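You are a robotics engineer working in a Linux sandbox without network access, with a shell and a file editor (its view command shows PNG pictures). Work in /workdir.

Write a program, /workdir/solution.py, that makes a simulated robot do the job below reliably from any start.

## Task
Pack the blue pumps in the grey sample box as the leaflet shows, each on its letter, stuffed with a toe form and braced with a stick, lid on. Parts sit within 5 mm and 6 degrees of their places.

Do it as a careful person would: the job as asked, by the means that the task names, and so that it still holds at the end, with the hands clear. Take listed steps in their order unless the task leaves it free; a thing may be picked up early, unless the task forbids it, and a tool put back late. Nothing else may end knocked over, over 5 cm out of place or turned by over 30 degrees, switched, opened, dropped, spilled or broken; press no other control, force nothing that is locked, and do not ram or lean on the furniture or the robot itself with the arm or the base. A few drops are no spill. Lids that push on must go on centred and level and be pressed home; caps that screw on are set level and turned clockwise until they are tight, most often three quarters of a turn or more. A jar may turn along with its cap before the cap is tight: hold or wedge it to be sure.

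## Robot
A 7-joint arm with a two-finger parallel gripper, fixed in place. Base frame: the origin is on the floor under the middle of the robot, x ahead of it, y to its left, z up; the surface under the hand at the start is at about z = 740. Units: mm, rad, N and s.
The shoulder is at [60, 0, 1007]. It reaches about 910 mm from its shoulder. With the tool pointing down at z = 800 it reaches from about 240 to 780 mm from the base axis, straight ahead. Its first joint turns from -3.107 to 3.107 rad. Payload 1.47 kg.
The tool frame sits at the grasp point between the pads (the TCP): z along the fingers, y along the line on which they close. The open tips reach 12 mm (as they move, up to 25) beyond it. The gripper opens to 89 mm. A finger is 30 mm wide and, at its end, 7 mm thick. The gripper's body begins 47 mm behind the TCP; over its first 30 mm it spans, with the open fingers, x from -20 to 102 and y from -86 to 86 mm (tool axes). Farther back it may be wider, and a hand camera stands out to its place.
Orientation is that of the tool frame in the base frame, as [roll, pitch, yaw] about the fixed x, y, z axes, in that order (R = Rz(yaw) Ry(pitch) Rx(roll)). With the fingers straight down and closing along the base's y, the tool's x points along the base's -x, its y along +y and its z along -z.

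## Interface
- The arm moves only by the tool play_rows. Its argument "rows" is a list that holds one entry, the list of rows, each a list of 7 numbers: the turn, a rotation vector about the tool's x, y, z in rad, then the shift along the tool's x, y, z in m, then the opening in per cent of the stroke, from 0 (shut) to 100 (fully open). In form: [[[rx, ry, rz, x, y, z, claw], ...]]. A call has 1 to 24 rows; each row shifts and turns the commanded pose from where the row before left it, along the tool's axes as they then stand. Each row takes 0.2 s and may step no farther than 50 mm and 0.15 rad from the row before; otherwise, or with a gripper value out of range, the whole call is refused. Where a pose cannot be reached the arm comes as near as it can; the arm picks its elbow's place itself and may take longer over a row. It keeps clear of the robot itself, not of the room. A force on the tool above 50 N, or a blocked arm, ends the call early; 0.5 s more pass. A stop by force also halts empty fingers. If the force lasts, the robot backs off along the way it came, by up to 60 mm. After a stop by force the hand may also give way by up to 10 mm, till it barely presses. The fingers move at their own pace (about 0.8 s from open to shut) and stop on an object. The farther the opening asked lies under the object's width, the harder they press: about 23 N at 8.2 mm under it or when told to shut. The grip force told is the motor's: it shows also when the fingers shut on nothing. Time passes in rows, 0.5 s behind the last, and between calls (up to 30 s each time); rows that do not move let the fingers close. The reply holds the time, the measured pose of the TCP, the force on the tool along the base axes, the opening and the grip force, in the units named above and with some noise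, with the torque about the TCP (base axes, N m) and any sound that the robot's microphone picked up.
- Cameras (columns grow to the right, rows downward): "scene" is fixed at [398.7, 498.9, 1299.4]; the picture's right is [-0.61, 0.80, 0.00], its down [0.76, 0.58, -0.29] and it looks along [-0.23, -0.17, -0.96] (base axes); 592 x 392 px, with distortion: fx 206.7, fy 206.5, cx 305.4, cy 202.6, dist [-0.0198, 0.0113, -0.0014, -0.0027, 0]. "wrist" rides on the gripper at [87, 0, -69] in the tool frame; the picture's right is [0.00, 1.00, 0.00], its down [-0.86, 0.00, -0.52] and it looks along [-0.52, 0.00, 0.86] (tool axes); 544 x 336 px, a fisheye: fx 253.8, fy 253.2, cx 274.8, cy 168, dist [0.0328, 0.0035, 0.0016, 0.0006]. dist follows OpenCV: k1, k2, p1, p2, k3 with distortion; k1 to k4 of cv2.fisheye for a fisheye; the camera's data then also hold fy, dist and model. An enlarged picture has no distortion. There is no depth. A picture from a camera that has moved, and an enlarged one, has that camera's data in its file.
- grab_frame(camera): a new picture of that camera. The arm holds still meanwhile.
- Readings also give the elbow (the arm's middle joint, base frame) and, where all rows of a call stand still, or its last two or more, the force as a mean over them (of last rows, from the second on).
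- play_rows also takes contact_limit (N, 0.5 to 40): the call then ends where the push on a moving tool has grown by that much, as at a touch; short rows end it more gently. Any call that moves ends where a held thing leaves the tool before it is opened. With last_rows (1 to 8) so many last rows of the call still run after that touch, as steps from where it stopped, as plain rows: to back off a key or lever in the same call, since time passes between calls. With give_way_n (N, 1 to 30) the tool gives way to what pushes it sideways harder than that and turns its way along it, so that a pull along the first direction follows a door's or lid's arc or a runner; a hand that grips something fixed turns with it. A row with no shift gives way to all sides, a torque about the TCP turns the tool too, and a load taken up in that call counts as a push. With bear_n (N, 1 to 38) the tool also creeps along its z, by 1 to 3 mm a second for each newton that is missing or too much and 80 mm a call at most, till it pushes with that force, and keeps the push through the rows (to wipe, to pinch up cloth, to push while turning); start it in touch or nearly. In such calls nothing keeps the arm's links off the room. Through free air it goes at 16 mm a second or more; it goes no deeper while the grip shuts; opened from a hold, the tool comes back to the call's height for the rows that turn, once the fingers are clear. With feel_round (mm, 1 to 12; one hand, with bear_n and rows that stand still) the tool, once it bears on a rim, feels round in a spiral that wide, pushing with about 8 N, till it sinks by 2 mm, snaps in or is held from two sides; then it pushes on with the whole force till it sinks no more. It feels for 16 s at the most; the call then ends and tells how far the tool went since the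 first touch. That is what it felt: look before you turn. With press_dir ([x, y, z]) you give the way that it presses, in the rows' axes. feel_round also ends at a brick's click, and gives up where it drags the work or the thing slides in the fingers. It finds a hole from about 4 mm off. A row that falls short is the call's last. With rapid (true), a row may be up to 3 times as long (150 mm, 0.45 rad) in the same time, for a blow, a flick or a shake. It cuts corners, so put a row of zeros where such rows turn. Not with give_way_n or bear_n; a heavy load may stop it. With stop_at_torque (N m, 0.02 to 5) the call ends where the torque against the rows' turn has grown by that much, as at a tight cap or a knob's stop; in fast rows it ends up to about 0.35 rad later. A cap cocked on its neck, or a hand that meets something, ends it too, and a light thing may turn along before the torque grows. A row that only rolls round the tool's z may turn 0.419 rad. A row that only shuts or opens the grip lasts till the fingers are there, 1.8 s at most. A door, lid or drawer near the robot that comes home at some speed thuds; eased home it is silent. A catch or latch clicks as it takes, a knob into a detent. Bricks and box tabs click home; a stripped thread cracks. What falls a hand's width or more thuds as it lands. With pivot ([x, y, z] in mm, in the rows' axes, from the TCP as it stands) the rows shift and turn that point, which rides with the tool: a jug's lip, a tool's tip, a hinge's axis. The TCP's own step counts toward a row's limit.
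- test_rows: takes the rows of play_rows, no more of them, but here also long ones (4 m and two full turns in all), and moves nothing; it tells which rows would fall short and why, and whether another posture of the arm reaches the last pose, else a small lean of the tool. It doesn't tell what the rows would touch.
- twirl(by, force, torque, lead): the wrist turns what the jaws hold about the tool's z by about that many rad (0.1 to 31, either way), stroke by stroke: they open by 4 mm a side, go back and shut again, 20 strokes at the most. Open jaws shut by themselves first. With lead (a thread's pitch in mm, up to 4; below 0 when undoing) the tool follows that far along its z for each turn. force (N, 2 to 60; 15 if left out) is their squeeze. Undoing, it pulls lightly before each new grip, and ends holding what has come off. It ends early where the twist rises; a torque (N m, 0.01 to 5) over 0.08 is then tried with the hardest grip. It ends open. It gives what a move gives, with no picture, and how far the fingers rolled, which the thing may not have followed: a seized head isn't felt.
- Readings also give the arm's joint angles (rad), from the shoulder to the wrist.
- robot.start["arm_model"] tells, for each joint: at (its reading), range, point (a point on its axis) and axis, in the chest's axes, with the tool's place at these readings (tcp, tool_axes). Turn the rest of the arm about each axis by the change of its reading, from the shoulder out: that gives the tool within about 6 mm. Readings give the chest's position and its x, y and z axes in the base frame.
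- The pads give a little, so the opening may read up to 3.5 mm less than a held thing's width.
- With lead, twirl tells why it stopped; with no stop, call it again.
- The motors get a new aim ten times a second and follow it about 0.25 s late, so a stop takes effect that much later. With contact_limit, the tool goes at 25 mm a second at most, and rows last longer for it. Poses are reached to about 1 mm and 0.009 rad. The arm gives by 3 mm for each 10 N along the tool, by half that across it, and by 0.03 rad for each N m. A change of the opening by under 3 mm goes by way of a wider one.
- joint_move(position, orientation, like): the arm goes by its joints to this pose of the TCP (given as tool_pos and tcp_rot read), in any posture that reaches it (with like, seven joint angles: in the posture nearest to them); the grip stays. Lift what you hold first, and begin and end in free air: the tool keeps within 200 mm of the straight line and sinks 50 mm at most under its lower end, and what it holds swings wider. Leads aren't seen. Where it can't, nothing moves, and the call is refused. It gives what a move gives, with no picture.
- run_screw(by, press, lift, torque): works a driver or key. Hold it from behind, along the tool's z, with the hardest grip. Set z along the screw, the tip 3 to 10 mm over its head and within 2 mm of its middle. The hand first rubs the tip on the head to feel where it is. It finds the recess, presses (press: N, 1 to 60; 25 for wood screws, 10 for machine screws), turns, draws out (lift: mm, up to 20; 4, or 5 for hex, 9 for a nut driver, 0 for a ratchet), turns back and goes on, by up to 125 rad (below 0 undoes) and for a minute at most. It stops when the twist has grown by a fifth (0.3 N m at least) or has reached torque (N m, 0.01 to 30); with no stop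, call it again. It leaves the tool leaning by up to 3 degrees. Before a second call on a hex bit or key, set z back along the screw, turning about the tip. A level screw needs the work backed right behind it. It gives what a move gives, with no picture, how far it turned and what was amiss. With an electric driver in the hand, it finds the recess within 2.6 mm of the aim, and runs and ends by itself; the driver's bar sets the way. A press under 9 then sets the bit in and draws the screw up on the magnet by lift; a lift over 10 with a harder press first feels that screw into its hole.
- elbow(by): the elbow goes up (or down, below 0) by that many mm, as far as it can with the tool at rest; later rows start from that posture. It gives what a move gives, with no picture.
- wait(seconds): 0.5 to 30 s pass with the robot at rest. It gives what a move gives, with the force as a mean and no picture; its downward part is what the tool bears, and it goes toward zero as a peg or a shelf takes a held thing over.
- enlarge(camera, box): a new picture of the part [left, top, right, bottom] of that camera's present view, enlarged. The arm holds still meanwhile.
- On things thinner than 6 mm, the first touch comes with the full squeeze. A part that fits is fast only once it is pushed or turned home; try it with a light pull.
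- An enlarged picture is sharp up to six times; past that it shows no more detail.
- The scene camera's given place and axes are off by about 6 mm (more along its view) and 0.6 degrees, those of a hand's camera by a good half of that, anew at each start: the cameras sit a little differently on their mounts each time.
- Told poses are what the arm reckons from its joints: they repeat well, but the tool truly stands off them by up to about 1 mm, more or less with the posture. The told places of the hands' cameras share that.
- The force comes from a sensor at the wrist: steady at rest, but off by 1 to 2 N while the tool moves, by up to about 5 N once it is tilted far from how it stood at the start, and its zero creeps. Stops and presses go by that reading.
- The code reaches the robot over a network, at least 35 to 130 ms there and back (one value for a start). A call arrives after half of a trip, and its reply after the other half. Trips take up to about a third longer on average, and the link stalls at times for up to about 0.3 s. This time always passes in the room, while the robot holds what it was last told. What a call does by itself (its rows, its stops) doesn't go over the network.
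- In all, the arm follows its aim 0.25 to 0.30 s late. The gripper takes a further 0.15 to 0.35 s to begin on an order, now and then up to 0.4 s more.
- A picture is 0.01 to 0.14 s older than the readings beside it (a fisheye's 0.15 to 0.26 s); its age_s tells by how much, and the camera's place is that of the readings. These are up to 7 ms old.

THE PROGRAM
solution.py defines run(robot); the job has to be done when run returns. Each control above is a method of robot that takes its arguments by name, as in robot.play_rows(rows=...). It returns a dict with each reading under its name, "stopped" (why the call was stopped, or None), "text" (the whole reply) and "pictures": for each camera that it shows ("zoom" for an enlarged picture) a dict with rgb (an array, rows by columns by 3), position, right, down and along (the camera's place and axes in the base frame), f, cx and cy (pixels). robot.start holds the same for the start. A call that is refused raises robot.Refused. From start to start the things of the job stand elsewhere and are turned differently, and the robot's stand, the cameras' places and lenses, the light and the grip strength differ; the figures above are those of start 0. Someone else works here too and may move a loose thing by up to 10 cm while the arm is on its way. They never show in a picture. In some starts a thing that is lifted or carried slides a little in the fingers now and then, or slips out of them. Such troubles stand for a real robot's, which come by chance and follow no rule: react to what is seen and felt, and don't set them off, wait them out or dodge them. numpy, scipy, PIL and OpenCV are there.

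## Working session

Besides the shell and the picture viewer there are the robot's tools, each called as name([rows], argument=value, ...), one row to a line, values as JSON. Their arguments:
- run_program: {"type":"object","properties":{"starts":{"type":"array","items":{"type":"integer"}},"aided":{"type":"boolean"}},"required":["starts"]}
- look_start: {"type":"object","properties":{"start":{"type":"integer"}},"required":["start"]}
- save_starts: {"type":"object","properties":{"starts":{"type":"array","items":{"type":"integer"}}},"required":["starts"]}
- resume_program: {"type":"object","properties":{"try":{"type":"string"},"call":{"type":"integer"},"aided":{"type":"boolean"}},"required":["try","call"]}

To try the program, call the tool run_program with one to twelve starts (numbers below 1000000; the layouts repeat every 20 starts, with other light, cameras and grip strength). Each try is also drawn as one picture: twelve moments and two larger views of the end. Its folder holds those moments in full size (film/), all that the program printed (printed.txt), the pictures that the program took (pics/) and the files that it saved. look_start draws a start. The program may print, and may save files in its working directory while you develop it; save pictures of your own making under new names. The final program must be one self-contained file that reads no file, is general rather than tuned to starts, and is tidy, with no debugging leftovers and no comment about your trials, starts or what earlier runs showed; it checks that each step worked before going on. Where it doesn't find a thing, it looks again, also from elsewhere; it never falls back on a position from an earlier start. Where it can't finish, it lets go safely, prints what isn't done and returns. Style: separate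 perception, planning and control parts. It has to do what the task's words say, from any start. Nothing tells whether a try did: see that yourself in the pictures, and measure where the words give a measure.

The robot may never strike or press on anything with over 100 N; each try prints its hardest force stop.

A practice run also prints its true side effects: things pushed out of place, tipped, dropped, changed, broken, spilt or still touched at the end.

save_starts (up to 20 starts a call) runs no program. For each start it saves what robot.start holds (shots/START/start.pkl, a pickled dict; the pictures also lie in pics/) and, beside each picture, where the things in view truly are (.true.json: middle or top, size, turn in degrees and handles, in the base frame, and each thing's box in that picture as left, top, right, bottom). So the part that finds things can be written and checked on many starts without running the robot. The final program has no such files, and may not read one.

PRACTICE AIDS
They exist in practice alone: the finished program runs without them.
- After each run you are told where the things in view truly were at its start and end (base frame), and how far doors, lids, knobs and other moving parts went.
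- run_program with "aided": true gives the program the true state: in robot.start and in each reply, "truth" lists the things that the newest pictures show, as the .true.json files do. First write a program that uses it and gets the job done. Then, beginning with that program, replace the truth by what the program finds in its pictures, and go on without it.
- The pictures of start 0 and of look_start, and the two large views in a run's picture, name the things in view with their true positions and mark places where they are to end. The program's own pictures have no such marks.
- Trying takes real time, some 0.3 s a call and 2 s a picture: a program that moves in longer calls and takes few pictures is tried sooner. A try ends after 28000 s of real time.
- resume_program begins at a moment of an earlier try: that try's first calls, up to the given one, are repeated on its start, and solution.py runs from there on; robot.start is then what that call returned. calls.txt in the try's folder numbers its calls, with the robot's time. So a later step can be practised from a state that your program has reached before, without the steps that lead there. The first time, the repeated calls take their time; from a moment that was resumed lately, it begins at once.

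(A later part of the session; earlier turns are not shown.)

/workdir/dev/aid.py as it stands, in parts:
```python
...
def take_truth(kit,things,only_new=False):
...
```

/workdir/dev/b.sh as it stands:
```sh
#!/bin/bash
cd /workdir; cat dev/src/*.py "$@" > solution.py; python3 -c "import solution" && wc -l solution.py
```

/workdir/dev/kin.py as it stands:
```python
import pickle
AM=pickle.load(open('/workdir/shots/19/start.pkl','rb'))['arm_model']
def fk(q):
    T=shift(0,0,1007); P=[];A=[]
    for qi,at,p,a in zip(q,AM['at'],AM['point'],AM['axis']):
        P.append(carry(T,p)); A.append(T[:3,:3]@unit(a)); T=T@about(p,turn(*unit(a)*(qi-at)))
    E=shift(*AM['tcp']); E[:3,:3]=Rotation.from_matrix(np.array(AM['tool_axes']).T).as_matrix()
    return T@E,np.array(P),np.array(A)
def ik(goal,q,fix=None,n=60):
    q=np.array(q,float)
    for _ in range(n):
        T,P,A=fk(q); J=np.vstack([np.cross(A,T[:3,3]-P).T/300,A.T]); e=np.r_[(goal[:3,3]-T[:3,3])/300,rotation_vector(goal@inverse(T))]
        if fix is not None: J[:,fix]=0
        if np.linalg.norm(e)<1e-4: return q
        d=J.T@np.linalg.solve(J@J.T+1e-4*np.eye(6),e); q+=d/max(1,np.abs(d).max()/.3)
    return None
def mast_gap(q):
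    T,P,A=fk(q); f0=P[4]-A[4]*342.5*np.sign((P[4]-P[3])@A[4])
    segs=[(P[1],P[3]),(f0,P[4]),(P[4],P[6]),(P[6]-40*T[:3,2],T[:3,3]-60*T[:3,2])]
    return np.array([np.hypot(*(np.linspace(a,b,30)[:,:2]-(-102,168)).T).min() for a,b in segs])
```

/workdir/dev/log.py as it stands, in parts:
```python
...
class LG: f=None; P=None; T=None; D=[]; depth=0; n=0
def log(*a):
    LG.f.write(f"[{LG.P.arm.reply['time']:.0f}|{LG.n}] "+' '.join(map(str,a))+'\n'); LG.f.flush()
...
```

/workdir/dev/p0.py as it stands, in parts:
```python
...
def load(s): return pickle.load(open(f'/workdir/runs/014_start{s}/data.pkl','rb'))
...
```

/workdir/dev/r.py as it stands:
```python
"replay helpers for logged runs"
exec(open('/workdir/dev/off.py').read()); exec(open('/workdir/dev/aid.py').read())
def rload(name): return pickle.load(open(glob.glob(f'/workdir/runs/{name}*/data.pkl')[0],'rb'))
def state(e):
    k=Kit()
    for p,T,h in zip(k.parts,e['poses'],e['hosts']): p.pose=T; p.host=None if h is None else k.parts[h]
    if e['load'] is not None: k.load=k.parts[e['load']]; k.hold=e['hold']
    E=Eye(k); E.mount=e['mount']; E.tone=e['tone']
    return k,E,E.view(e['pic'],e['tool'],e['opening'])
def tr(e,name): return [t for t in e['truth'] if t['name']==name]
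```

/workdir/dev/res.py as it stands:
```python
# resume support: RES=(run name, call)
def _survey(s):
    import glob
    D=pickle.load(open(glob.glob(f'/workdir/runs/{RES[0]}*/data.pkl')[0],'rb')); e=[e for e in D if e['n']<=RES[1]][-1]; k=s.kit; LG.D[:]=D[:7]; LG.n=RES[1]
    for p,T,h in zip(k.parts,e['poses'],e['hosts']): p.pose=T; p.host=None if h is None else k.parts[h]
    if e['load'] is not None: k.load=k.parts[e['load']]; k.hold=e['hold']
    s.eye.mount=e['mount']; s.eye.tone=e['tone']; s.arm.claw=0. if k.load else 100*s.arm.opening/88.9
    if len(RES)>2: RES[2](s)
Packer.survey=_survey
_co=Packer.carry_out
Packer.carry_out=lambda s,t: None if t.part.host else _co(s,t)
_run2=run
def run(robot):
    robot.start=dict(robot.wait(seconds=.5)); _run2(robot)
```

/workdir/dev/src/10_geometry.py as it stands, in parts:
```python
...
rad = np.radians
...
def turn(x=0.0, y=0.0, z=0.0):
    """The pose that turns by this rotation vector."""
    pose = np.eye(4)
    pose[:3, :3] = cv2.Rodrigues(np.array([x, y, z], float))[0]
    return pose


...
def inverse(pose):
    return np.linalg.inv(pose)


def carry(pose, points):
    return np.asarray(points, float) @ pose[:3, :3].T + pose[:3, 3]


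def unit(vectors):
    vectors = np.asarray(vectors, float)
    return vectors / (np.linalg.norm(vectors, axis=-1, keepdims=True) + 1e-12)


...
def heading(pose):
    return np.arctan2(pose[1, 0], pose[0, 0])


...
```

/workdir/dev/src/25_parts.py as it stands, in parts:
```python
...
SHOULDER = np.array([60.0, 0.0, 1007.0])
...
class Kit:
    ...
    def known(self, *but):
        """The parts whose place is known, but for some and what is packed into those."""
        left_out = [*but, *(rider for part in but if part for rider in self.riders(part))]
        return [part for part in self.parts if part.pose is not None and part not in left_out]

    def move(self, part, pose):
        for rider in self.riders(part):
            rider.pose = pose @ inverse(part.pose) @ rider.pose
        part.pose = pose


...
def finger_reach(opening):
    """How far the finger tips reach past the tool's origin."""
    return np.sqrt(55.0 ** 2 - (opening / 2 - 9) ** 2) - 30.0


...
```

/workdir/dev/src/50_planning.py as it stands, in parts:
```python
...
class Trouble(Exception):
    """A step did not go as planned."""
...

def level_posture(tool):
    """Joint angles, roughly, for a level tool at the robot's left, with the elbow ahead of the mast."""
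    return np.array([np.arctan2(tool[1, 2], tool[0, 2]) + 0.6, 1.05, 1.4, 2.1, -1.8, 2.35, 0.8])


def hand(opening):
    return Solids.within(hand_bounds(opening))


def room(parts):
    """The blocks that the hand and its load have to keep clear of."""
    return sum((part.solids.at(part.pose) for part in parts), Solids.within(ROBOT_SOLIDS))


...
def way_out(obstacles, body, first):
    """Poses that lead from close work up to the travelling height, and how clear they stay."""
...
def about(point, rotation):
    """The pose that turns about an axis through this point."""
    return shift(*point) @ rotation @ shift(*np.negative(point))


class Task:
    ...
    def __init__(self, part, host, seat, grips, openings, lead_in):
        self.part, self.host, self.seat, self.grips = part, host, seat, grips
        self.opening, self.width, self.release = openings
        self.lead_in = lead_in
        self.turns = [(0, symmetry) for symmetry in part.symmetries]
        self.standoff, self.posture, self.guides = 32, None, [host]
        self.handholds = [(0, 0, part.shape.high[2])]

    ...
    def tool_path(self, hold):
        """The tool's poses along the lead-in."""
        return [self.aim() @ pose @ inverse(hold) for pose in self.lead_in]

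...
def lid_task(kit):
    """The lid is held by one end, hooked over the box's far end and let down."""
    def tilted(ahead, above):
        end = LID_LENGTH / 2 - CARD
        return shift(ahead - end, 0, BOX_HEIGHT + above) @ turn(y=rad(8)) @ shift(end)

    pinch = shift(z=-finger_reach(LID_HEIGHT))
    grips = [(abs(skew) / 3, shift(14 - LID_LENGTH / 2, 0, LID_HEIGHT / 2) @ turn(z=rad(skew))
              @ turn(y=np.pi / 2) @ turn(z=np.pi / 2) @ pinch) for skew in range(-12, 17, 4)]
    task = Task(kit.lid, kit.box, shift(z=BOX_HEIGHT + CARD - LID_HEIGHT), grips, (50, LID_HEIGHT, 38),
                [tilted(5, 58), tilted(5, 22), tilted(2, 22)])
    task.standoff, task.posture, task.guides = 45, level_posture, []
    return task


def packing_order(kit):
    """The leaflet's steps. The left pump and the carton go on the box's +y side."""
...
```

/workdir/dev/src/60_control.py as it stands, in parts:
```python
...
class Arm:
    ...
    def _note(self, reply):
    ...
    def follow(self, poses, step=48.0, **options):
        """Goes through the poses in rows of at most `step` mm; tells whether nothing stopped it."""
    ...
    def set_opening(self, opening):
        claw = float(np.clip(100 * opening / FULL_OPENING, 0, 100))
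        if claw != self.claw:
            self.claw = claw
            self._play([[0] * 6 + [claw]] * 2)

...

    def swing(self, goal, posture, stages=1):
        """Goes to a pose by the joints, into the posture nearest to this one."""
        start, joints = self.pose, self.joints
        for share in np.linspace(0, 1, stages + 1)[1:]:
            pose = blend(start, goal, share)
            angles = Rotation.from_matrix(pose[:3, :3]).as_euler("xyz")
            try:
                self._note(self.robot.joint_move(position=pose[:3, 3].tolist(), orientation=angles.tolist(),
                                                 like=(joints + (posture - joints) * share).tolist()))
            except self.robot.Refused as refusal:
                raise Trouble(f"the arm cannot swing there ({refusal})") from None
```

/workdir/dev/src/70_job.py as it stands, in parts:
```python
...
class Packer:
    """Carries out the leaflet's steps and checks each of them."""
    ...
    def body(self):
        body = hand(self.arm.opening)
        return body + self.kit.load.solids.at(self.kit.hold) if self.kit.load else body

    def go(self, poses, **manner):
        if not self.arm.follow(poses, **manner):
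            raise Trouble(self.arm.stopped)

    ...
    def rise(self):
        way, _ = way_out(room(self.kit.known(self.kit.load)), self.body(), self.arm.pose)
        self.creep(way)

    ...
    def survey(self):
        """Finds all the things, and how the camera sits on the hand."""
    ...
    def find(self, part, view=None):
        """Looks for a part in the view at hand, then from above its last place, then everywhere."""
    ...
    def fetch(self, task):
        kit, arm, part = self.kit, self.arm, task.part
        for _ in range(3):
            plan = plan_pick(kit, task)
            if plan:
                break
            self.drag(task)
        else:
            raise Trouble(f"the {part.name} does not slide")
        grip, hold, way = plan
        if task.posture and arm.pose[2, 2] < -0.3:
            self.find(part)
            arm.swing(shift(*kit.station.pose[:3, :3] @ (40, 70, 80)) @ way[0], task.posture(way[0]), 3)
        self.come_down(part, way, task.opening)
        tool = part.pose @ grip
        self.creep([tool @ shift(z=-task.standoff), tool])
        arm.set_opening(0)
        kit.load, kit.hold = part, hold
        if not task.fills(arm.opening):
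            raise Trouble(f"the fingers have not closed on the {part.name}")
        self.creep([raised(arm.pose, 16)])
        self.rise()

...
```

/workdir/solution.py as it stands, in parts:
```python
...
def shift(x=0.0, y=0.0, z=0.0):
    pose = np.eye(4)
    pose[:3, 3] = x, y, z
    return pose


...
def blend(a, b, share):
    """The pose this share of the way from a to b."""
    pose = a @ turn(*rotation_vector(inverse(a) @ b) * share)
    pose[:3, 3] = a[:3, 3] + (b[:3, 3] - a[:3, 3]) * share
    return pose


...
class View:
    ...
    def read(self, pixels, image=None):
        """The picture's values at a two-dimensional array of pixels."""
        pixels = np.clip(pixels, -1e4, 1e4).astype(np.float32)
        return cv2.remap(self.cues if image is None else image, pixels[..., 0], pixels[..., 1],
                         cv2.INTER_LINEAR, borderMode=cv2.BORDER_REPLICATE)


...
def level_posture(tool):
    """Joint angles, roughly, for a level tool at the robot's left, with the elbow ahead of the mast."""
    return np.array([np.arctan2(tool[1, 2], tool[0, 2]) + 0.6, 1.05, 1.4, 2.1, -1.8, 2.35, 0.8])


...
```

```bash
cd /workdir; cat > /tmp/t0.py <<'E'
__name__='x'; exec(open('/workdir/dev/t_lid2.py').read())
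pickle.dump([(s,k.station.pose,k.lid.pose,way,q0) for s,k,g,h,way,q0,task in C],open('/tmp/lidC.pkl','wb'))
E
python3 /tmp/t0.py >/dev/null; cat > /tmp/t1.py <<'E'
exec(open('/workdir/solution.py').read().split('# ---- dev logging')[0]); exec(open('/workdir/dev/kin.py').read())
np.set_printoptions(suppress=True,precision=0,linewidth=200)
C=pickle.load(open('/tmp/lidC.pkl','rb'))
def test(name,f,verbose=False):
    R=[]
    for s,S,lid,way,q0 in C:
        H=shift(*S[:3,:3]@(40,70,80))@way[0]; L=fk(q0)[0]; Q=[q0]
        for T,like in f(L,H,q0):
            Q.append(ik(T,like))
        if any(q is None for q in Q): R.append((0,0,0,0)); continue
        path=[a+(b-a)*t for a,b in zip(Q,Q[1:]) for t in np.linspace(0,1,9)]
        sink=max(min(fk(a)[0][2,3],fk(b)[0][2,3])-min(fk(a+(b-a)*t)[0][2,3] for t in np.linspace(0,1,9)) for a,b in zip(Q,Q[1:]))
        R.append((min(mast_gap(x).min() for x in path),-sink,min(fk(x)[1][3][2]-740 for x in path),min(fk(x)[0][2,3]-740 for x in path)))
        if verbose and s in (20,27,21): 
            for q in Q: print(s,np.degrees(q),mast_gap(q),fk(q)[1][3])
    print(name,np.min(R,0))
def lead(n,p):
    return lambda L,H,q0:[(blend(L,H,u),q0+(level_posture(H)-q0)*u**p) for u in np.linspace(0,1,n+1)[1:]]
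if __name__=='__main__':
  test('lin3',lead(3,1),True)
  for n in (2,3,4):
    for p in (0,.3,.6): test(f'{n} {p}',lead(n,p),n==3 and p==0)
E
python3 /tmp/t1.py
```

```text
20 [ 91. -11.   0. 133.  -0.  27.   0.] [233. 159. 221. 295.] [  60.   -6. 1305.]
20 [ 79. -12.  26. 133. -49.  35.  38.] [224.  91. 158. 225.] [  34.   -9. 1303.]
20 [ 61.  -1.  65. 129. -77.  67.  52.] [182.  27. 139. 212.] [  27.   40. 1300.]
20 [  74.   48.   80.  126. -118.  131.   41.] [172. 107. 172. 227.] [  74.  231. 1195.]
21 [ 43. -20.   0. 141.   0.  28.   0.] [233. 233. 369. 446.] [  23.  -34. 1300.]
21 [ 31. -22.  27. 142. -42.  34.  34.] [204. 172. 304. 367.] [ -10.  -15. 1296.]
21 [ 15. -19.  62. 138. -63.  56.  48.] [162. 106. 250. 322.] [ -24.   26. 1291.]
21 [  24.   48.   85.  133. -110.  137.   47.] [233. 228. 228. 302.] [ 238.  138. 1202.]
27 [ 92. -13.   0. 135.  -0.  27.   0.] [233. 157. 214. 287.] [  60.  -13. 1304.]
27 [ 79. -13.  27. 134. -48.  36.  38.] [227.  86. 151. 219.] [  33.  -14. 1303.]
27 [ 63.   0.  66. 128. -76.  69.  53.] [181.  23. 140. 211.] [  28.   42. 1300.]
27 [  76.   49.   79.  124. -117.  132.   42.] [165. 108. 181. 233.] [  64.  234. 1191.]
lin3 [ 23. -31. 413. 238.]
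2 0 [ 107. -241.  403.   32.]
2 0.3 [ 107. -193.  413.   80.]
2 0.6 [ 18. -69. 413. 200.]
20 [ 91. -11.   0. 133.  -0.  27.   0.] [233. 159. 221. 295.] [  60.   -6. 1305.]
20 [  29.   73.  116.  130. -105.  108.   52.] [233. 171. 171. 225.] [ 276.  176. 1113.]
20 [  48.   56.  102.  129. -110.  118.   50.] [224. 121. 137. 212.] [ 179.  211. 1180.]
20 [  74.   48.   80.  126. -118.  131.   41.] [172. 107. 172. 227.] [  74.  231. 1195.]
21 [ 43. -20.   0. 141.   0.  28.   0.] [233. 233. 369. 446.] [  23.  -34. 1300.]
21 [ -22.   76.  121.  138. -101.  112.   55.] [233. 323. 323. 367.] [ 333.  -63. 1106.]
21 [  -3.   57.  108.  136. -104.  124.   55.] [233. 255. 255. 322.] [ 298.   38. 1182.]
21 [  24.   48.   85.  133. -110.  137.   47.] [233. 228. 228. 302.] [ 238.  138. 1202.]
27 [ 92. -13.   0. 135.  -0.  27.   0.] [233. 157. 214. 287.] [  60.  -13. 1304.]
27 [  30.   73.  116.  131. -104.  108.   52.] [233. 165. 165. 219.] [ 273.  177. 1115.]
27 [  50.   56.  102.  128. -109.  120.   51.] [221. 119. 138. 211.] [ 172.  214. 1181.]
27 [  76.   49.   79.  124. -117.  132.   42.] [165. 108. 181. 233.] [  64.  234. 1191.]
3 0 [ 107. -257.  365.   16.]
3 0.3 [ 105. -170.  413.  104.]
3 0.6 [  55. -115.  413.  156.]
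4 0 [ 107. -265.  341.    9.]
4 0.3 [  71. -169.  413.  104.]
4 0.6 [ 18. -78. 413. 192.]
```

```bash
cd /workdir; cat > /tmp/t2.py <<'E'
__name__='x'; exec(open('/tmp/t1.py').read())
def chain(st):
    def f(L,H,q0):
        h=np.arctan2(H[1,2],H[0,2]); return [(blend(L,H,u),rad(l)+np.eye(7)[0]*h) for u,l in st]
    return f
E=(1,(30,48,80,128,-115,133,43))
test('a',chain([(0,(-25,25,80,133,-45,40,30)),(.45,(-5,45,95,129,-95,90,50)),E]),True)
test('b',chain([(.15,(-25,20,90,133,-55,45,35)),(.55,(0,42,95,129,-95,95,50)),E]),True)
test('c',chain([(.15,(-35,15,100,133,-55,45,35)),(.4,(-15,35,100,129,-85,80,50)),(.7,(5,45,93,129,-105,110,50)),E]),True)
E
python3 /tmp/t2.py
```

```text
20 [ 91. -11.   0. 133.  -0.  27.   0.] [233. 159. 221. 295.] [  60.   -6. 1305.]
20 [-19.  28. 115. 130. -46.  37.  32.] [233. 244. 258. 295.] [ 187.    7. 1276.]
20 [ 25.  45. 109. 130. -93.  90.  55.] [233. 145. 150. 214.] [ 214.  127. 1228.]
20 [  74.   47.   79.  126. -117.  130.   42.] [171. 106. 172. 227.] [  73.  228. 1198.]
21 [ 43. -20.   0. 141.   0.  28.   0.] [233. 233. 369. 446.] [  23.  -34. 1300.]
21 [-76.  36. 125. 138. -50.  41.  36.] [233. 376. 408. 446.] [ 137. -132. 1262.]
21 [-30.  47. 119. 137. -90.  93.  57.] [233. 296. 296. 347.] [ 253.  -58. 1226.]
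21 [  24.   47.   85.  133. -110.  137.   48.] [233. 228. 228. 302.] [ 237.  137. 1203.]
27 [ 92. -13.   0. 135.  -0.  27.   0.] [233. 157. 214. 287.] [  60.  -13. 1304.]
27 [-20.  29. 117. 132. -46.  38.  33.] [233. 241. 252. 287.] [ 190.    2. 1275.]
27 [ 26.  44. 110. 130. -92.  90.  55.] [233. 139. 145. 210.] [ 210.  127. 1231.]
27 [  76.   48.   78.  124. -116.  132.   42.] [164. 107. 181. 233.] [  63.  231. 1194.]
a [ 106. -216.  411.   60.]
20 [ 91. -11.   0. 133.  -0.  27.   0.] [233. 159. 221. 295.] [  60.   -6. 1305.]
20 [-12.  28. 118. 131. -63.  46.  44.] [233. 207. 219. 257.] [ 183.   21. 1277.]
20 [ 33.  41. 105. 129. -95.  95.  55.] [233. 125. 140. 211.] [ 183.  141. 1238.]
20 [  74.   47.   79.  126. -117.  130.   42.] [171. 106. 172. 227.] [  73.  228. 1198.]
21 [ 43. -20.   0. 141.   0.  28.   0.] [233. 233. 369. 446.] [  23.  -34. 1300.]
21 [-68.  37. 127. 138. -66.  52.  47.] [233. 353. 371. 407.] [ 156. -123. 1261.]
21 [-22.  42. 115. 137. -91.  99.  57.] [233. 275. 275. 334.] [ 243.  -24. 1240.]
21 [  24.   47.   85.  133. -110.  137.   48.] [233. 228. 228. 302.] [ 237.  137. 1203.]
27 [ 92. -13.   0. 135.  -0.  27.   0.] [233. 157. 214. 287.] [  60.  -13. 1304.]
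27 [-13.  29. 120. 131. -63.  47.  44.] [233. 202. 212. 249.] [ 185.   17. 1276.]
27 [ 34.  40. 105. 129. -94.  96.  55.] [232. 120. 137. 208.] [ 179.  143. 1239.]
27 [  76.   48.   78.  124. -116.  132.   42.] [164. 107. 181. 233.] [  63.  231. 1194.]
b [ 106. -216.  411.   59.]
20 [ 91. -11.   0. 133.  -0.  27.   0.] [233. 159. 221. 295.] [  60.   -6. 1305.]
20 [-11.  29. 117. 130. -64.  48.  45.] [233. 210. 220. 257.] [ 190.   23. 1274.]
20 [ 17.  38. 111. 130. -87.  79.  55.] [233. 152. 159. 218.] [ 204.   95. 1250.]
20 [  49.   44.   97.  128. -104.  111.   52.] [220. 112. 141. 213.] [ 153.  185. 1221.]
20 [  74.   47.   79.  126. -117.  130.   42.] [171. 106. 172. 227.] [  73.  228. 1198.]
21 [ 43. -20.   0. 141.   0.  28.   0.] [233. 233. 369. 446.] [  23.  -34. 1300.]
21 [-66.  38. 126. 138. -67.  54.  48.] [233. 356. 372. 407.] [ 163. -126. 1256.]
21 [-39.  42. 122. 138. -85.  83.  56.] [233. 306. 307. 355.] [ 224.  -76. 1243.]
21 [ -5.  44. 106. 136. -98. 114.  56.] [233. 252. 252. 319.] [ 255.   35. 1229.]
21 [  24.   47.   85.  133. -110.  137.   48.] [233. 228. 228. 302.] [ 237.  137. 1203.]
27 [ 92. -13.   0. 135.  -0.  27.   0.] [233. 157. 214. 287.] [  60.  -13. 1304.]
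27 [-12.  30. 119. 131. -64.  49.  45.] [233. 205. 213. 249.] [ 192.   20. 1273.]
27 [ 17.  37. 112. 130. -86.  79.  55.] [233. 145. 153. 213.] [ 200.   93. 1252.]
27 [  51.   44.   97.  127. -102.  112.   53.] [217. 109. 144. 213.] [ 146.  188. 1221.]
27 [  76.   48.   78.  124. -116.  132.   42.] [164. 107. 181. 233.] [  63.  231. 1194.]
c [ 106. -218.  411.   57.]
```

```bash
cd /workdir; cat > /tmp/t2.py <<'E'
__name__='x'; exec(open('/tmp/t1.py').read())
def chain(st):
    def f(L,H,q0):
        h=np.round(np.arctan2(H[1,2],H[0,2])/rad(45))*rad(45); Q=[rad(l)+np.eye(7)[0]*h for l in st]
        return [(fk(q)[0],q) for q in Q]+[(H,Q[-1])]
    return f
E=(30,48,80,128,-115,133,43)
test('a',chain([(-45,0,90,138,0,30,0),(-10,35,100,132,-85,85,50),E]),True)
test('b',chain([(-45,2,90,138,0,30,0),E]))
test('c',chain([(-35,2,85,138,-30,45,20),(0,30,90,134,-80,90,45),E]))
for l in [(-45,0,90,138,0,30,0),(-10,35,100,132,-85,85,50),E]:
    for h in (0,45):
        S=shift(210.3,210.3,740)@turn(z=np.pi/4) if h else shift(298.2,0,740)
        T=inverse(S)@fk(rad(l)+np.eye(7)[0]*rad(h))[0]; print(h,T[:3,3],T[:3,2]*100,T[:3,0]*100)
print([(inverse(S)@w[3][0])[:3,3] for s,S,l,*_ in C[:6] for w in [[0,0,0,_[0]]]])
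E
python3 /tmp/t2.py; python3 -c "
import pickle;print(pickle.load(open('/workdir/shots/19/start.pkl','rb'))['arm_model']); print({k:v for k,v in pickle.load(open('/workdir/shots/19/start.pkl','rb')).items() if 'chest' in k})"
```

```text
20 [ 91. -11.   0. 133.  -0.  27.   0.] [233. 159. 221. 295.] [  60.   -6. 1305.]
20 [  0.   0.  90. 138.   0.  30.   0.] [199. 162. 236. 304.] [  60.   52. 1300.]
20 [ 35.  35. 100. 132. -85.  85.  50.] [231. 114. 135. 195.] [ 162.  134. 1252.]
20 [  75.   48.   80.  128. -115.  133.   43.] [168.  97. 167. 214.] [  68.  230. 1196.]
20 [  74.   48.   79.  126. -118.  130.   42.] [171. 106. 172. 227.] [  73.  229. 1197.]
21 [ 43. -20.   0. 141.   0.  28.   0.] [233. 233. 369. 446.] [  23.  -34. 1300.]
21 [-45.   0.  90. 138.   0.  30.   0.] [233. 256. 408. 482.] [  97.   37. 1300.]
21 [-10.  35. 100. 132. -85.  85.  50.] [233. 292. 299. 349.] [ 227.   23. 1252.]
21 [  30.   48.   80.  128. -115.  133.   43.] [233. 245. 248. 324.] [ 228.  157. 1196.]
21 [  24.   47.   85.  133. -109.  136.   48.] [233. 228. 228. 302.] [ 237.  137. 1203.]
27 [ 92. -13.   0. 135.  -0.  27.   0.] [233. 157. 214. 287.] [  60.  -13. 1304.]
27 [  0.   0.  90. 138.   0.  30.   0.] [199. 162. 236. 304.] [  60.   52. 1300.]
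27 [ 35.  35. 100. 132. -85.  85.  50.] [231. 114. 135. 195.] [ 162.  134. 1252.]
27 [  75.   48.   80.  128. -115.  133.   43.] [168.  97. 167. 214.] [  68.  230. 1196.]
27 [  76.   48.   79.  124. -117.  132.   42.] [164. 108. 181. 233.] [  63.  232. 1193.]
a [ 97. -10. 412. 121.]
b [ 97. -23. 412. 109.]
c [ 95.  -1. 412. 113.]
0 [ 91. 329. 132.] [ 15.  15. -98.] [69. 69. 21.]
45 [ 74. 286. 132.] [ 15.  15. -98.] [69. 69. 21.]
0 [ -6. 418. 208.] [ 75.   5. -66.] [12. 97. 21.]
45 [-23. 376. 208.] [ 75.   5. -66.] [12. 97. 21.]
0 [-47. 457. 263.] [100.   5.   0.] [ -5. 100.  -2.]
45 [-64. 414. 263.] [100.   5.   0.] [ -5. 100.  -2.]
[array([-88., 358., 189.]), array([-81., 344., 189.]), array([-87., 349., 189.]), array([-80., 358., 189.]), array([-93., 352., 189.]), array([-96., 351., 189.])]
{'at': [-1.69576, -1.04318, 0.84806, 2.12965, 0.72606, 1.78966, 2.15426], 'range': [[-3.05433, 3.05433], [-2.02458, 2.05949], [-3.05433, 3.05433], [-0.05236, 3.15905], [-3.05433, 3.05433], [-1.65806, 3.10669], [-3.05433, 3.05433]], 'point': [[60.0, 0.0, 0.0], [60.0, 0.0, 0.0], [91.5, 251.2, 147.5], [128.4, 228.9, 177.5], [348.9, -10.9, 308.6], [348.9, -10.9, 308.6], [390.8, -74.4, 211.6]], 'axis': [[0.0, 0.0, 1.0], [0.9922, -0.1246, 0.0], [0.1077, 0.8573, 0.5034], [0.7034, 0.2922, -0.648], [0.5386, -0.814, 0.2176], [0.834, 0.5518, -0.0001], [0.0002, -0.0005, -1.0]], 'slides': [False, False, False, False, False, False, False], 'tcp': [390.9, -74.4, 61.9], 'tool_axes': [[-1.0, -0.0011, -0.0002], [-0.0011, 1.0, -0.0005], [0.0002, -0.0005, -1.0]]}
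{'chest position': [-0.1, -0.2, 1007.0], 'chest axes': [[1.0, 0.0004, 0.0], [-0.0004, 1.0, 0.0], [0.0, 0.0, 1.0]]}
```

```bash
cd /workdir; cat > /tmp/t2.py <<'E'
__name__='x'; exec(open('/tmp/t1.py').read())
def chain(st):
    def f(L,H,q0):
        h=np.round(np.arctan2(H[1,2],H[0,2])/rad(45))*rad(45); Q=[rad(l)+np.eye(7)[0]*h for l in st]
        return [(fk(q)[0],q) for q in Q]
    return f
E=(28,48,82,128,-113,133,44)
for P in [(-45,0,90,150,0,30,0),(-45,0,90,150,0,55,0),(-45,0,90,155,0,40,0),(-45,0,90,145,-30,60,20),(-45,0,90,160,-20,50,10)]:
    test(str(P),chain([P,E]))
    for h in (0,45):
        S=shift(210.3,210.3,740)@turn(z=np.pi/4) if h else shift(298.2,0,740)
        T=inverse(S)@fk(rad(P)+np.eye(7)[0]*rad(h))[0]; print('  ',h,T[:3,3],T[:3,2]*100,T[:3,0]*100)
E
python3 /tmp/t2.py
```

```text
(-45, 0, 90, 150, 0, 30, 0) [ 96.  -0. 458.  55.]
   0 [ 21. 259.  55.] [   0.   -0. -100.] [71. 71. -0.]
   45 [  4. 217.  55.] [   0.   -0. -100.] [71. 71. -0.]
(-45, 0, 90, 150, 0, 55, 0) [ 96.  -0. 458.  46.]
   0 [-58. 181.  46.] [-30. -30. -91.] [ 64.  64. -42.]
   45 [-74. 138.  46.] [-30. -30. -91.] [ 64.  64. -42.]
(-45, 0, 90, 155, 0, 40, 0) [ 95.  -0. 458.  24.]
   0 [-42. 196.  24.] [-18. -18. -97.] [ 68.  68. -26.]
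   45 [-59. 153.  24.] [-18. -18. -97.] [ 68.  68. -26.]
(-45, 0, 90, 145, -30, 60, 20) [ 96.  -0. 458.  82.]
   0 [ 33. 147.  82.] [  7. -54. -84.] [ 71.  62. -34.]
   45 [ 17. 105.  82.] [  7. -54. -84.] [ 71.  62. -34.]
(-45, 0, 90, 160, -20, 50, 10) [ 93.  -0. 458.  16.]
   0 [-68. 102.  16.] [-14. -51. -85.] [ 58.  65. -49.]
   45 [-85.  60.  16.] [-14. -51. -85.] [ 58.  65. -49.]
```

```bash
cd /workdir; sed -i 's/^for P in .*/for P in [(-45,0,90,120,0,40,0),(-45,0,90,120,0,55,0),(-40,0,90,120,-20,50,10),(-40,0,90,115,-20,60,10)]:/' /tmp/t2.py; python3 /tmp/t2.py
```

```text
(-45, 0, 90, 120, 0, 40, 0) [ 96. -72. 458. 178.]
   0 [146. 384. 250.] [ 24.  24. -94.] [66. 66. 34.]
   45 [129. 342. 250.] [ 24.  24. -94.] [66. 66. 34.]
(-45, 0, 90, 120, 0, 55, 0) [ 96. -34. 458. 183.]
   0 [105. 343. 217.] [   6.    6. -100.] [70. 70.  9.]
   45 [ 88. 300. 217.] [   6.    6. -100.] [70. 70.  9.]
(-40, 0, 90, 120, -20, 50, 10) [ 96. -33. 458. 200.]
   0 [126. 360. 233.] [ 33.  -2. -94.] [59. 79. 19.]
   45 [109. 317. 233.] [ 33.  -2. -94.] [59. 79. 19.]
(-40, 0, 90, 115, -20, 60, 10) [ 96. -33. 458. 223.]
   0 [128. 342. 256.] [ 30. -11. -95.] [63. 76. 11.]
   45 [111. 300. 256.] [ 30. -11. -95.] [63. 76. 11.]
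```

```bash
cd /workdir; python3 - <<'E'
import re
p='dev/src/60_control.py'; s=open(p).read()
i=s.index('    def swing(')
s=s[:i]+'''    def pose_at(self, joints):
        """Where the tool is, roughly, at these joint angles."""
        model = self.robot.start["arm_model"]
        pose, tool = shift(z=SHOULDER[2]), shift(*model["tcp"])
        tool[:3, :3] = Rotation.from_matrix(np.transpose(model["tool_axes"])).as_matrix()
        for angle, at, point, axis in zip(joints, model["at"], model["point"], model["axis"]):
            pose = pose @ about(point, turn(*unit(axis) * (angle - at)))
        return pose @ tool

    def swing(self, goal, posture):
        """Goes to a pose by the joints, into the posture nearest to this one."""
        angles = Rotation.from_matrix(goal[:3, :3]).as_euler("xyz")
        try:
            self._note(self.robot.joint_move(position=goal[:3, 3].tolist(), orientation=angles.tolist(),
                                             like=posture.tolist()))
        except self.robot.Refused as refusal:
            raise Trouble(f"the arm cannot swing there ({refusal})") from None


'''
open(p,'w').write(s)
p='dev/src/50_planning.py'; s=open(p).read()
i=s.index('def level_posture'); j=s.index('def hand(')
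s=s[:i]+'''def levelling_postures(station):
    """Joint angles that lay the tool level at the table's left, the elbow passing ahead of the mast."""
    postures = rad(np.linspace((-40, 0, 90, 115, -20, 60, 10), (28, 48, 82, 128, -113, 133, 44), 3))
    postures[:, 0] += heading(station.pose)
    return postures


'''+s[j:]
s=s.replace('self.standoff, self.posture, self.guides = 32, None, [host]','self.standoff, self.postures, self.guides = 32, [], [host]')
s=s.replace('task.standoff, task.posture, task.guides = 45, level_posture, []','task.standoff, task.postures, task.guides = 45, levelling_postures(kit.station), []')
open(p,'w').write(s)
p='dev/src/70_job.py'; s=open(p).read()
s=s.replace('''        if task.posture and arm.pose[2, 2] < -0.3:
            self.find(part)
            arm.swing(shift(*kit.station.pose[:3, :3] @ (40, 70, 80)) @ way[0], task.posture(way[0]), 3)
''','''        if len(task.postures) and arm.pose[2, 2] < -0.3:
            self.find(part)
            for posture in task.postures:
                arm.swing(arm.pose_at(posture), posture)
''')
open(p,'w').write(s)
p='dev/res.py'; s=open(p).read()
s=s.replace("robot.start=dict(robot.wait(seconds=.5)); _run2(robot)","robot.start=dict(robot.wait(seconds=.5)); robot.start['arm_model']=pickle.load(open('/workdir/shots/19/start.pkl','rb'))['arm_model']; _run2(robot)")
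open(p,'w').write(s)
E
echo "RES=('016_start20',295)" > /tmp/R.py; dev/b.sh dev/log.py dev/res.py /tmp/R.py; ls runs
```

```text
1948 solution.py
002_start1
003_start18
004_start16
005_start16
006_start16
007_start16
008_start16
009_start16
010_start16
011_start16
012_start16
013_start16
014_start20
014_start21
014_start22
014_start23
014_start24
014_start25
014_start26
014_start27
014_start28
014_start29
014_start31
014_start36
015_start20
016_start20
017_start20
018_start20
019_start20
```

resume_program(try="016_start20", call=295, aided=true)

```text
start 20: the program ran to its end; ended at 913 s after 142 calls; force stops 0; side effects: bp lid is still touched; picture: runs/020_start20/film.png
truly, at the start (base frame, mm): sample box middle [365.0, 390.0, 787.0], turned -45.0 degrees; sample box lid middle [126.0, 577.0, 756.0], turned 44.0 degrees; box divider middle [252.0, 272.0, 775.0], turned -44.0 degrees; left blue pump middle [553.0, 119.0, 781.0], turned -136.0 degrees; pulp toe form middle [548.0, 238.0, 755.0], turned -130.0 degrees; shoe stick middle [721.0, 229.0, 759.0], turned -96.0 degrees; right blue pump middle [487.0, 27.0, 781.0], turned -131.0 degrees; pulp toe form middle [630.0, 157.0, 755.0], turned -135.0 degrees; shoe stick middle [726.0, 271.0, 759.0], turned -96.0 degrees; drying sachet middle [700.0, 94.0, 748.0], turned -37.0 degrees; heel tip carton middle [300.0, 748.0, 752.0], turned -111.0 degrees; leaflet middle [510.0, 510.0, 963.0], turned -45.0 degrees
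truly, at the end (base frame, mm): sample box middle [334.0, 406.0, 787.0], turned -42.0 degrees; sample box lid middle [342.0, 400.0, 835.0], turned -42.0 degrees; leaflet middle [510.0, 510.0, 963.0], turned -45.0 degrees; stick rest middle [724.0, 250.0, 750.0], turned -6.0 degrees
truly, parts that move: pink shoebox right inner wall turns from 90 (shut) to 0 (open) degrees: 0 at the start, 0 to 0 on the way, 0 at the end; pink shoebox right wall top turns from 90 (shut) to 0 (open) degrees: 0 at the start, 0 to 0 on the way, 0 at the end; pink shoebox right outer wall turns from 90 (shut) to 0 (open) degrees: -0 at the start, -0 to -0 on the way, -0 at the end; pink shoebox right back ear turns from 90 (shut) to 0 (open) degrees: 0 at the start, 0 to 0 on the way, 0 at the end
```

```bash
cd /workdir; cut -c1-170 runs/020_start20/log.txt | head -90
```

```text
[624|295] DRAG lid
[631|298]   elbow 38.0 23.0
[632|300]   #7 locat lid OK m0.71 n175 c0.94 (0.0,0.4,0.0,-0.4|t0/0) 
[632|300] PRINT Once more: the lid is not where it was.
[633|301] DRAG lid
[637|304]   #8 locat lid OK m0.71 n173 c0.94 (-0.0,0.3,0.0,-0.4|t0/0) 
[641|306]   #9 still lid OK m0.78 n124 c0.94 (-0.0,0.3,0.0,-0.4|t0/0) fit(1.0,-0.0,0.0,-0.2|t0/0)
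[644|307]   STOP row 13: the force on the tool changed by as muc F [-0.1 -0.5  1.5] w 2.9
[656|313]   #10 locat lid OK m0.74 n176 c0.92 (-0.4,-0.2,0.0,-0.5|t0/0) 
[668|319] FETCH lid
[668|319] DRAG lid
[673|320]   short 2.0 0.006 q [ 62  24  33 105 -16  56  -4]
[674|322]   #13 locat lid OK m0.80 n204 c0.94 (0.1,-0.3,0.0,-0.4|t0/0) 
[678|324]   #14 still lid OK m0.62 n176 c0.93 (0.1,-0.3,0.0,-0.4|t0/0) fit(0.2,-0.8,0.0,-0.4|t0/0)
[681|325]   STOP row 13: the force on the tool changed by as muc F [-0.4 -0.1  1.1] w 2.9
[692|330]   elbow 36.0 36.0
[693|332]   #15 locat lid OK m0.51 n178 c0.92 (0.1,4.8,0.0,0.7|t0/0) 
[695|334]   elbow 36.0 36.0
[696|336]   #16 locat lid OK m0.50 n174 c0.93 (0.2,4.6,0.0,0.7|t0/0) 
[707|342]   elbow 75.0 75.0
[708|344]   #17 locat lid OK m0.82 n204 c0.81 (0.9,-0.2,0.0,-0.2|t0/0) 
[717|347]   #18 still lid OK m0.77 n75 c0.26 (0.9,-0.2,0.0,-0.2|t0/0) fit(2.2,-0.5,0.0,-0.3|t0/0)
[722|349]   shut 31.9
[732|352] DELIVER lid
[737|354]   elbow 63.0 14.0
[741|356]   #19 refit lid OK m0.66 n123 c0.72 (2.3,-0.1,0.7,-0.4|t8/8) dh [-0.2 -0.   4.3] [-0.  -0.1  0.5]
[741|356]   #19 still box OK m0.54 n147 c0.29 (0.7,1.4,0.0,-0.3|t0/0) fit(1.8,-0.4,0.0,-1.2|t0/0)
[743|358]   #20 refit lid OK m0.70 n123 c0.71 (2.4,-0.8,0.2,-0.4|t8/8) dh [ 0.  -0.1  0. ] [0.  0.  0.1]
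[743|358]   #20 still box OK m0.55 n160 c0.33 (0.7,1.4,0.0,-0.3|t0/0) fit(1.6,-0.6,0.0,-1.1|t0/0)
[755|362] PRESS_LID lid
[762|366]   #21 find_ lid OK m0.90 n212 c0.94 (-1.6,1.0,-0.9,0.3|t6/6) 
[772|370]   STOP row 10: the force on the tool changed by as muc F [-0.7 -0.9  4.7] w 4.1
[779|375]   #22 find_ lid OK m0.50 n218 c0.87 (2.0,-3.8,12.0,-1.3|t2/5) 
[790|379] PRINT Once more: the lid is not felt.
[790|379] PRESS_LID lid
[797|383]   #23 find_ lid OK m0.50 n217 c0.83 (1.3,-3.8,11.9,-1.2|t2/5) 
[808|387] PRINT Once more: the lid is not felt.
[808|387] PRESS_LID lid
[814|391]   #24 find_ lid OK m0.52 n217 c0.86 (1.6,-3.8,11.8,-1.3|t2/5) 
[825|395] PRINT Once more: the lid is not felt.
[825|395] PRESS_LID lid
[832|399]   #25 find_ lid OK m0.51 n218 c0.86 (2.3,-3.7,11.8,-1.3|t2/5) 
[843|403] PRINT Once more: the lid is not felt.
[843|403] PRESS_LID lid
[849|407]   #26 find_ lid OK m0.51 n218 c0.88 (1.6,-4.0,11.9,-1.3|t2/5) 
[860|411]   STOP row 16: the force on the tool changed by as muc F [-0.1  0.1  1.6] w 4.1
[867|416]   #27 find_ lid OK m0.50 n218 c0.87 (2.1,-3.4,11.8,-1.3|t2/5) 
[878|420] PRINT Once more: the lid is not felt.
[878|420] PRESS_LID lid
[884|424]   #28 find_ lid OK m0.51 n218 c0.87 (0.9,-3.5,11.8,-1.3|t2/5) 
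[896|428] PRINT Once more: the lid is not felt.
[896|428] PRESS_LID lid
[902|432]   #29 find_ lid OK m0.50 n216 c0.86 (1.8,-3.1,11.6,-1.4|t2/6) 
[913|436] PRINT Once more: the lid is not felt.
[913|436] PRINT Not done: the lid is not packed.
[913|436] END cpu 14
```

View /workdir/runs/020_start20/film.png

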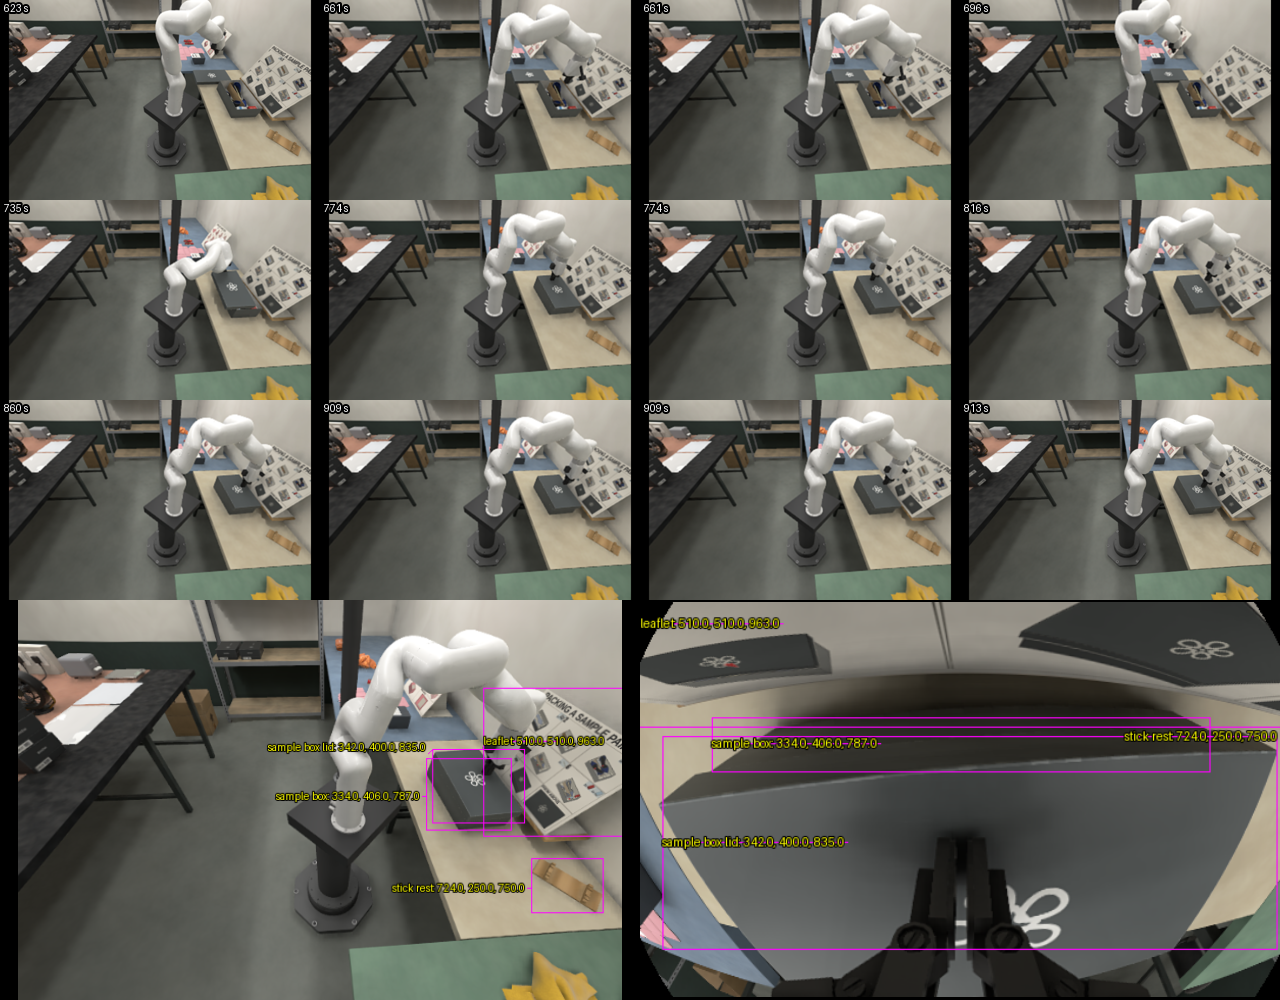

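```bash
cd /workdir; cat > /tmp/a.py <<'E'
exec(open('/workdir/dev/r.py').read())
D=rload('020_start20')
for i in range(17,24):
    e=D[i]; print(i,e['n'],[(t['name'][7:],t['centre'],t['yaw'],t.get('tilt')) for t in e['truth'] if t['name'].startswith('sample box')])
E
python3 /tmp/a.py; sed -n 355,378p runs/020_start20/calls.txt | cut -c1-260; ls runs/020_start20/film
```

```text
17 344 [('box', [365.0, 390.0, 787.0], -45.0, 0), ('box lid', [41.0, 552.0, 756.0], 44.0, 0)]
18 347 [('box', [365.0, 390.0, 787.0], -45.0, 0), ('box lid', [41.0, 552.0, 756.0], 44.0, 0)]
19 356 [('box', [365.0, 390.0, 787.0], -45.0, 0), ('box lid', [371.0, 386.0, 889.0], -45.0, 8)]
20 358 [('box', [365.0, 390.0, 787.0], -45.0, 0), ('box lid', [368.0, 390.0, 885.0], -45.0, 8)]
21 366 [('box', [334.0, 406.0, 787.0], -42.0, 0), ('box lid', [344.0, 397.0, 834.0], -42.0, 6)]
22 375 [('box', [334.0, 406.0, 787.0], -42.0, 0), ('box lid', [341.0, 401.0, 835.0], -42.0, 5)]
23 383 [('box', [334.0, 406.0, 787.0], -42.0, 0), ('box lid', [341.0, 401.0, 835.0], -42.0, 5)]
355 736.9 s elbow
356 741.2 s play_rows
357 741.3 s grab_frame
358 742.6 s play_rows
359 742.7 s grab_frame
360 747.8 s play_rows
361 749.3 s play_rows
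362 751.3 s play_rows
363 755.0 s play_rows
364 756.7 s play_rows
365 760.7 s play_rows
366 761.7 s play_rows
367 761.8 s grab_frame
368 764.4 s play_rows
369 765.4 s play_rows
370 769.4 s play_rows
371 772.0 s play_rows
372 774.3 s play_rows
373 775.9 s play_rows
374 778.3 s play_rows
375 779.3 s play_rows
376 779.4 s grab_frame
377 781.5 s play_rows
378 782.6 s play_rows
00_623s.png
01_661s.png
02_661s.png
03_696s.png
04_735s.png
05_774s.png
06_774s.png
07_816s.png
08_860s.png
09_909s.png
10_909s.png
11_913s.png
```

```bash
cd /workdir; cat > /tmp/X.py <<'E'
RES=('020_start20',358)
def pack(s):
    s.survey(); k=s.kit; arm=s.arm; task=packing_order(k)[-1]
    def rep(tag):
        r=arm.robot.grab_frame(camera='scene'); take_truth(LG.T,r['truth']); B=LG.T.box.pose; L=[t for t in r['truth'] if t['name']=='sample box lid'][0]
        Z=inverse(k.box.pose); tip=carry(Z@arm.pose,(0,0,finger_reach(arm.opening)))
        log(tag,'box',(Z@B)[:2,3],'lid',carry(Z,L['centre']),L.get('tilt'),'tip',tip,'w',arm.opening,'F',arm.force@k.box.pose[:3,:3])
    rep('start'); path=task.tool_path(k.hold)
    arm.follow(path,step=2,contact_limit=3); rep('down')
    arm.set_opening(task.release); rep('open')
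    for i in range(8):
        s.go([arm.pose@shift(z=-4)],step=5); rep('back')
    k.load=None; k.move(k.lid,k.box.pose@task.seat)
    way,_=way_out(room(k.known()),s.body(),arm.pose); log([carry(inverse(k.box.pose),w[:3,3]) for w in way])
    s.rise(); rep('risen')
Packer.pack=pack
E
dev/b.sh dev/log.py dev/res.py /tmp/X.py
```

```text
1963 solution.py
```

resume_program(try="020_start20", call=359, aided=true)

```text
start 20: the program ran to its end; ended at 763 s after 24 calls; force stops 0; side effects: bp lid is still touched; picture: runs/021_start20/film.png
truly, at the start (base frame, mm): sample box middle [365.0, 390.0, 787.0], turned -45.0 degrees; sample box lid middle [126.0, 577.0, 756.0], turned 44.0 degrees; box divider middle [252.0, 272.0, 775.0], turned -44.0 degrees; left blue pump middle [553.0, 119.0, 781.0], turned -136.0 degrees; pulp toe form middle [548.0, 238.0, 755.0], turned -130.0 degrees; shoe stick middle [721.0, 229.0, 759.0], turned -96.0 degrees; right blue pump middle [487.0, 27.0, 781.0], turned -131.0 degrees; pulp toe form middle [630.0, 157.0, 755.0], turned -135.0 degrees; shoe stick middle [726.0, 271.0, 759.0], turned -96.0 degrees; drying sachet middle [700.0, 94.0, 748.0], turned -37.0 degrees; heel tip carton middle [300.0, 748.0, 752.0], turned -111.0 degrees; leaflet middle [510.0, 510.0, 963.0], turned -45.0 degrees
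truly, at the end (base frame, mm): sample box middle [330.0, 408.0, 787.0], turned -42.0 degrees; sample box lid middle [338.0, 402.0, 864.0], turned -41.0 degrees; box divider middle [314.0, 425.0, 777.0], turned 138.0 degrees; left blue pump middle [341.0, 455.0, 783.0], turned -132.0 degrees; pulp toe form middle [380.0, 420.0, 763.0], turned -131.0 degrees; shoe stick middle [307.0, 363.0, 780.0], turned -133.0 degrees; right blue pump middle [280.0, 384.0, 783.0], turned 49.0 degrees; pulp toe form middle [241.0, 420.0, 763.0], turned 49.0 degrees; shoe stick middle [316.0, 478.0, 780.0], turned 43.0 degrees; leaflet middle [510.0, 510.0, 963.0], turned -45.0 degrees
truly, parts that move: pink shoebox right inner wall turns from 90 (shut) to 0 (open) degrees: 0 at the start, 0 to 0 on the way, 0 at the end; pink shoebox right wall top turns from 90 (shut) to 0 (open) degrees: 0 at the start, 0 to 0 on the way, 0 at the end; pink shoebox right outer wall turns from 90 (shut) to 0 (open) degrees: -0 at the start, -0 to -0 on the way, -0 at the end
```

```bash
cd /workdir; cut -c1-200 runs/021_start20/log.txt | head -90
```

```text
[744|358] start box [-0.7 -1.4] lid [  1.4   0.8 145. ] 8 tip [-145.2   -0.   166.7] w 31.9 F [-0.1 -0.4 -1.1]
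[749|359] down box [-2.1 -1.4] lid [ -0.7   0.  109. ] 8 tip [-147.4   -0.4  130.7] w 31.7 F [ 2.1  0.1 -0.8]
[750|360] open box [-2.8 -2.1] lid [ -0.    0.7 104. ] 9 tip [-149.1   -0.4  130.7] w 37.9 F [-0.4 -0.6 -0.3]
[752|361] back box [-2.8 -2.1] lid [ -0.7   0.  104. ] 9 tip [-152.8   -1.1  130.6] w 37.9 F [-0.3 -0.4 -0.3]
[753|362] back box [-3.6 -1.4] lid [ -0.7   0.  104. ] 9 tip [-157.    -0.7  131.9] w 37.9 F [-0.1 -0.7  0. ]
[754|363] back box [-5.7 -2.1] lid [ -3.6   0.  105. ] 9 tip [-160.1   -1.2  132. ] w 37.9 F [ 2.4 -1.  -0.6]
[755|364] back box [-9.9 -2.1] lid [ -7.8  -0.  105. ] 9 tip [-164.6   -1.8  133.3] w 37.9 F [ 1.3 -0.3 -0.7]
[756|365] back box [-14.9  -2.9] lid [-12.   -1.4 105. ] 9 tip [-168.6   -2.6  133.2] w 37.9 F [ 0.4 -0.6 -0.6]
[757|366] back box [-18.4  -2.2] lid [-15.6  -0.7 105. ] 9 tip [-171.9   -2.2  133.9] w 37.9 F [ 1.4 -0.8 -0.6]
[758|367] back box [-23.3  -2.9] lid [-20.5  -1.5 106. ] 9 tip [-176.7   -2.7  134.4] w 37.9 F [ 1.8 -1.1 -0.4]
[760|368] back box [-26.9  -3.6] lid [-24.8  -1.5 106. ] 9 tip [-180.9   -3.3  135.5] w 37.9 F [ 0.1 -0.6 -0.4]
[760|368] [array([-204.7,   -5.1,  138.9]), array([-204.5,  -40.1,  138.9]), array([-204.5,  -40.1,  176.7])]
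[763|369] risen box [-38.1 -13.6] lid [-28.2 -12.1 124. ] 17 tip [-181.   -37.4  172.4] w 37.9 F [ 0.8 -0.3 -0.7]
[763|369] END cpu 1
```

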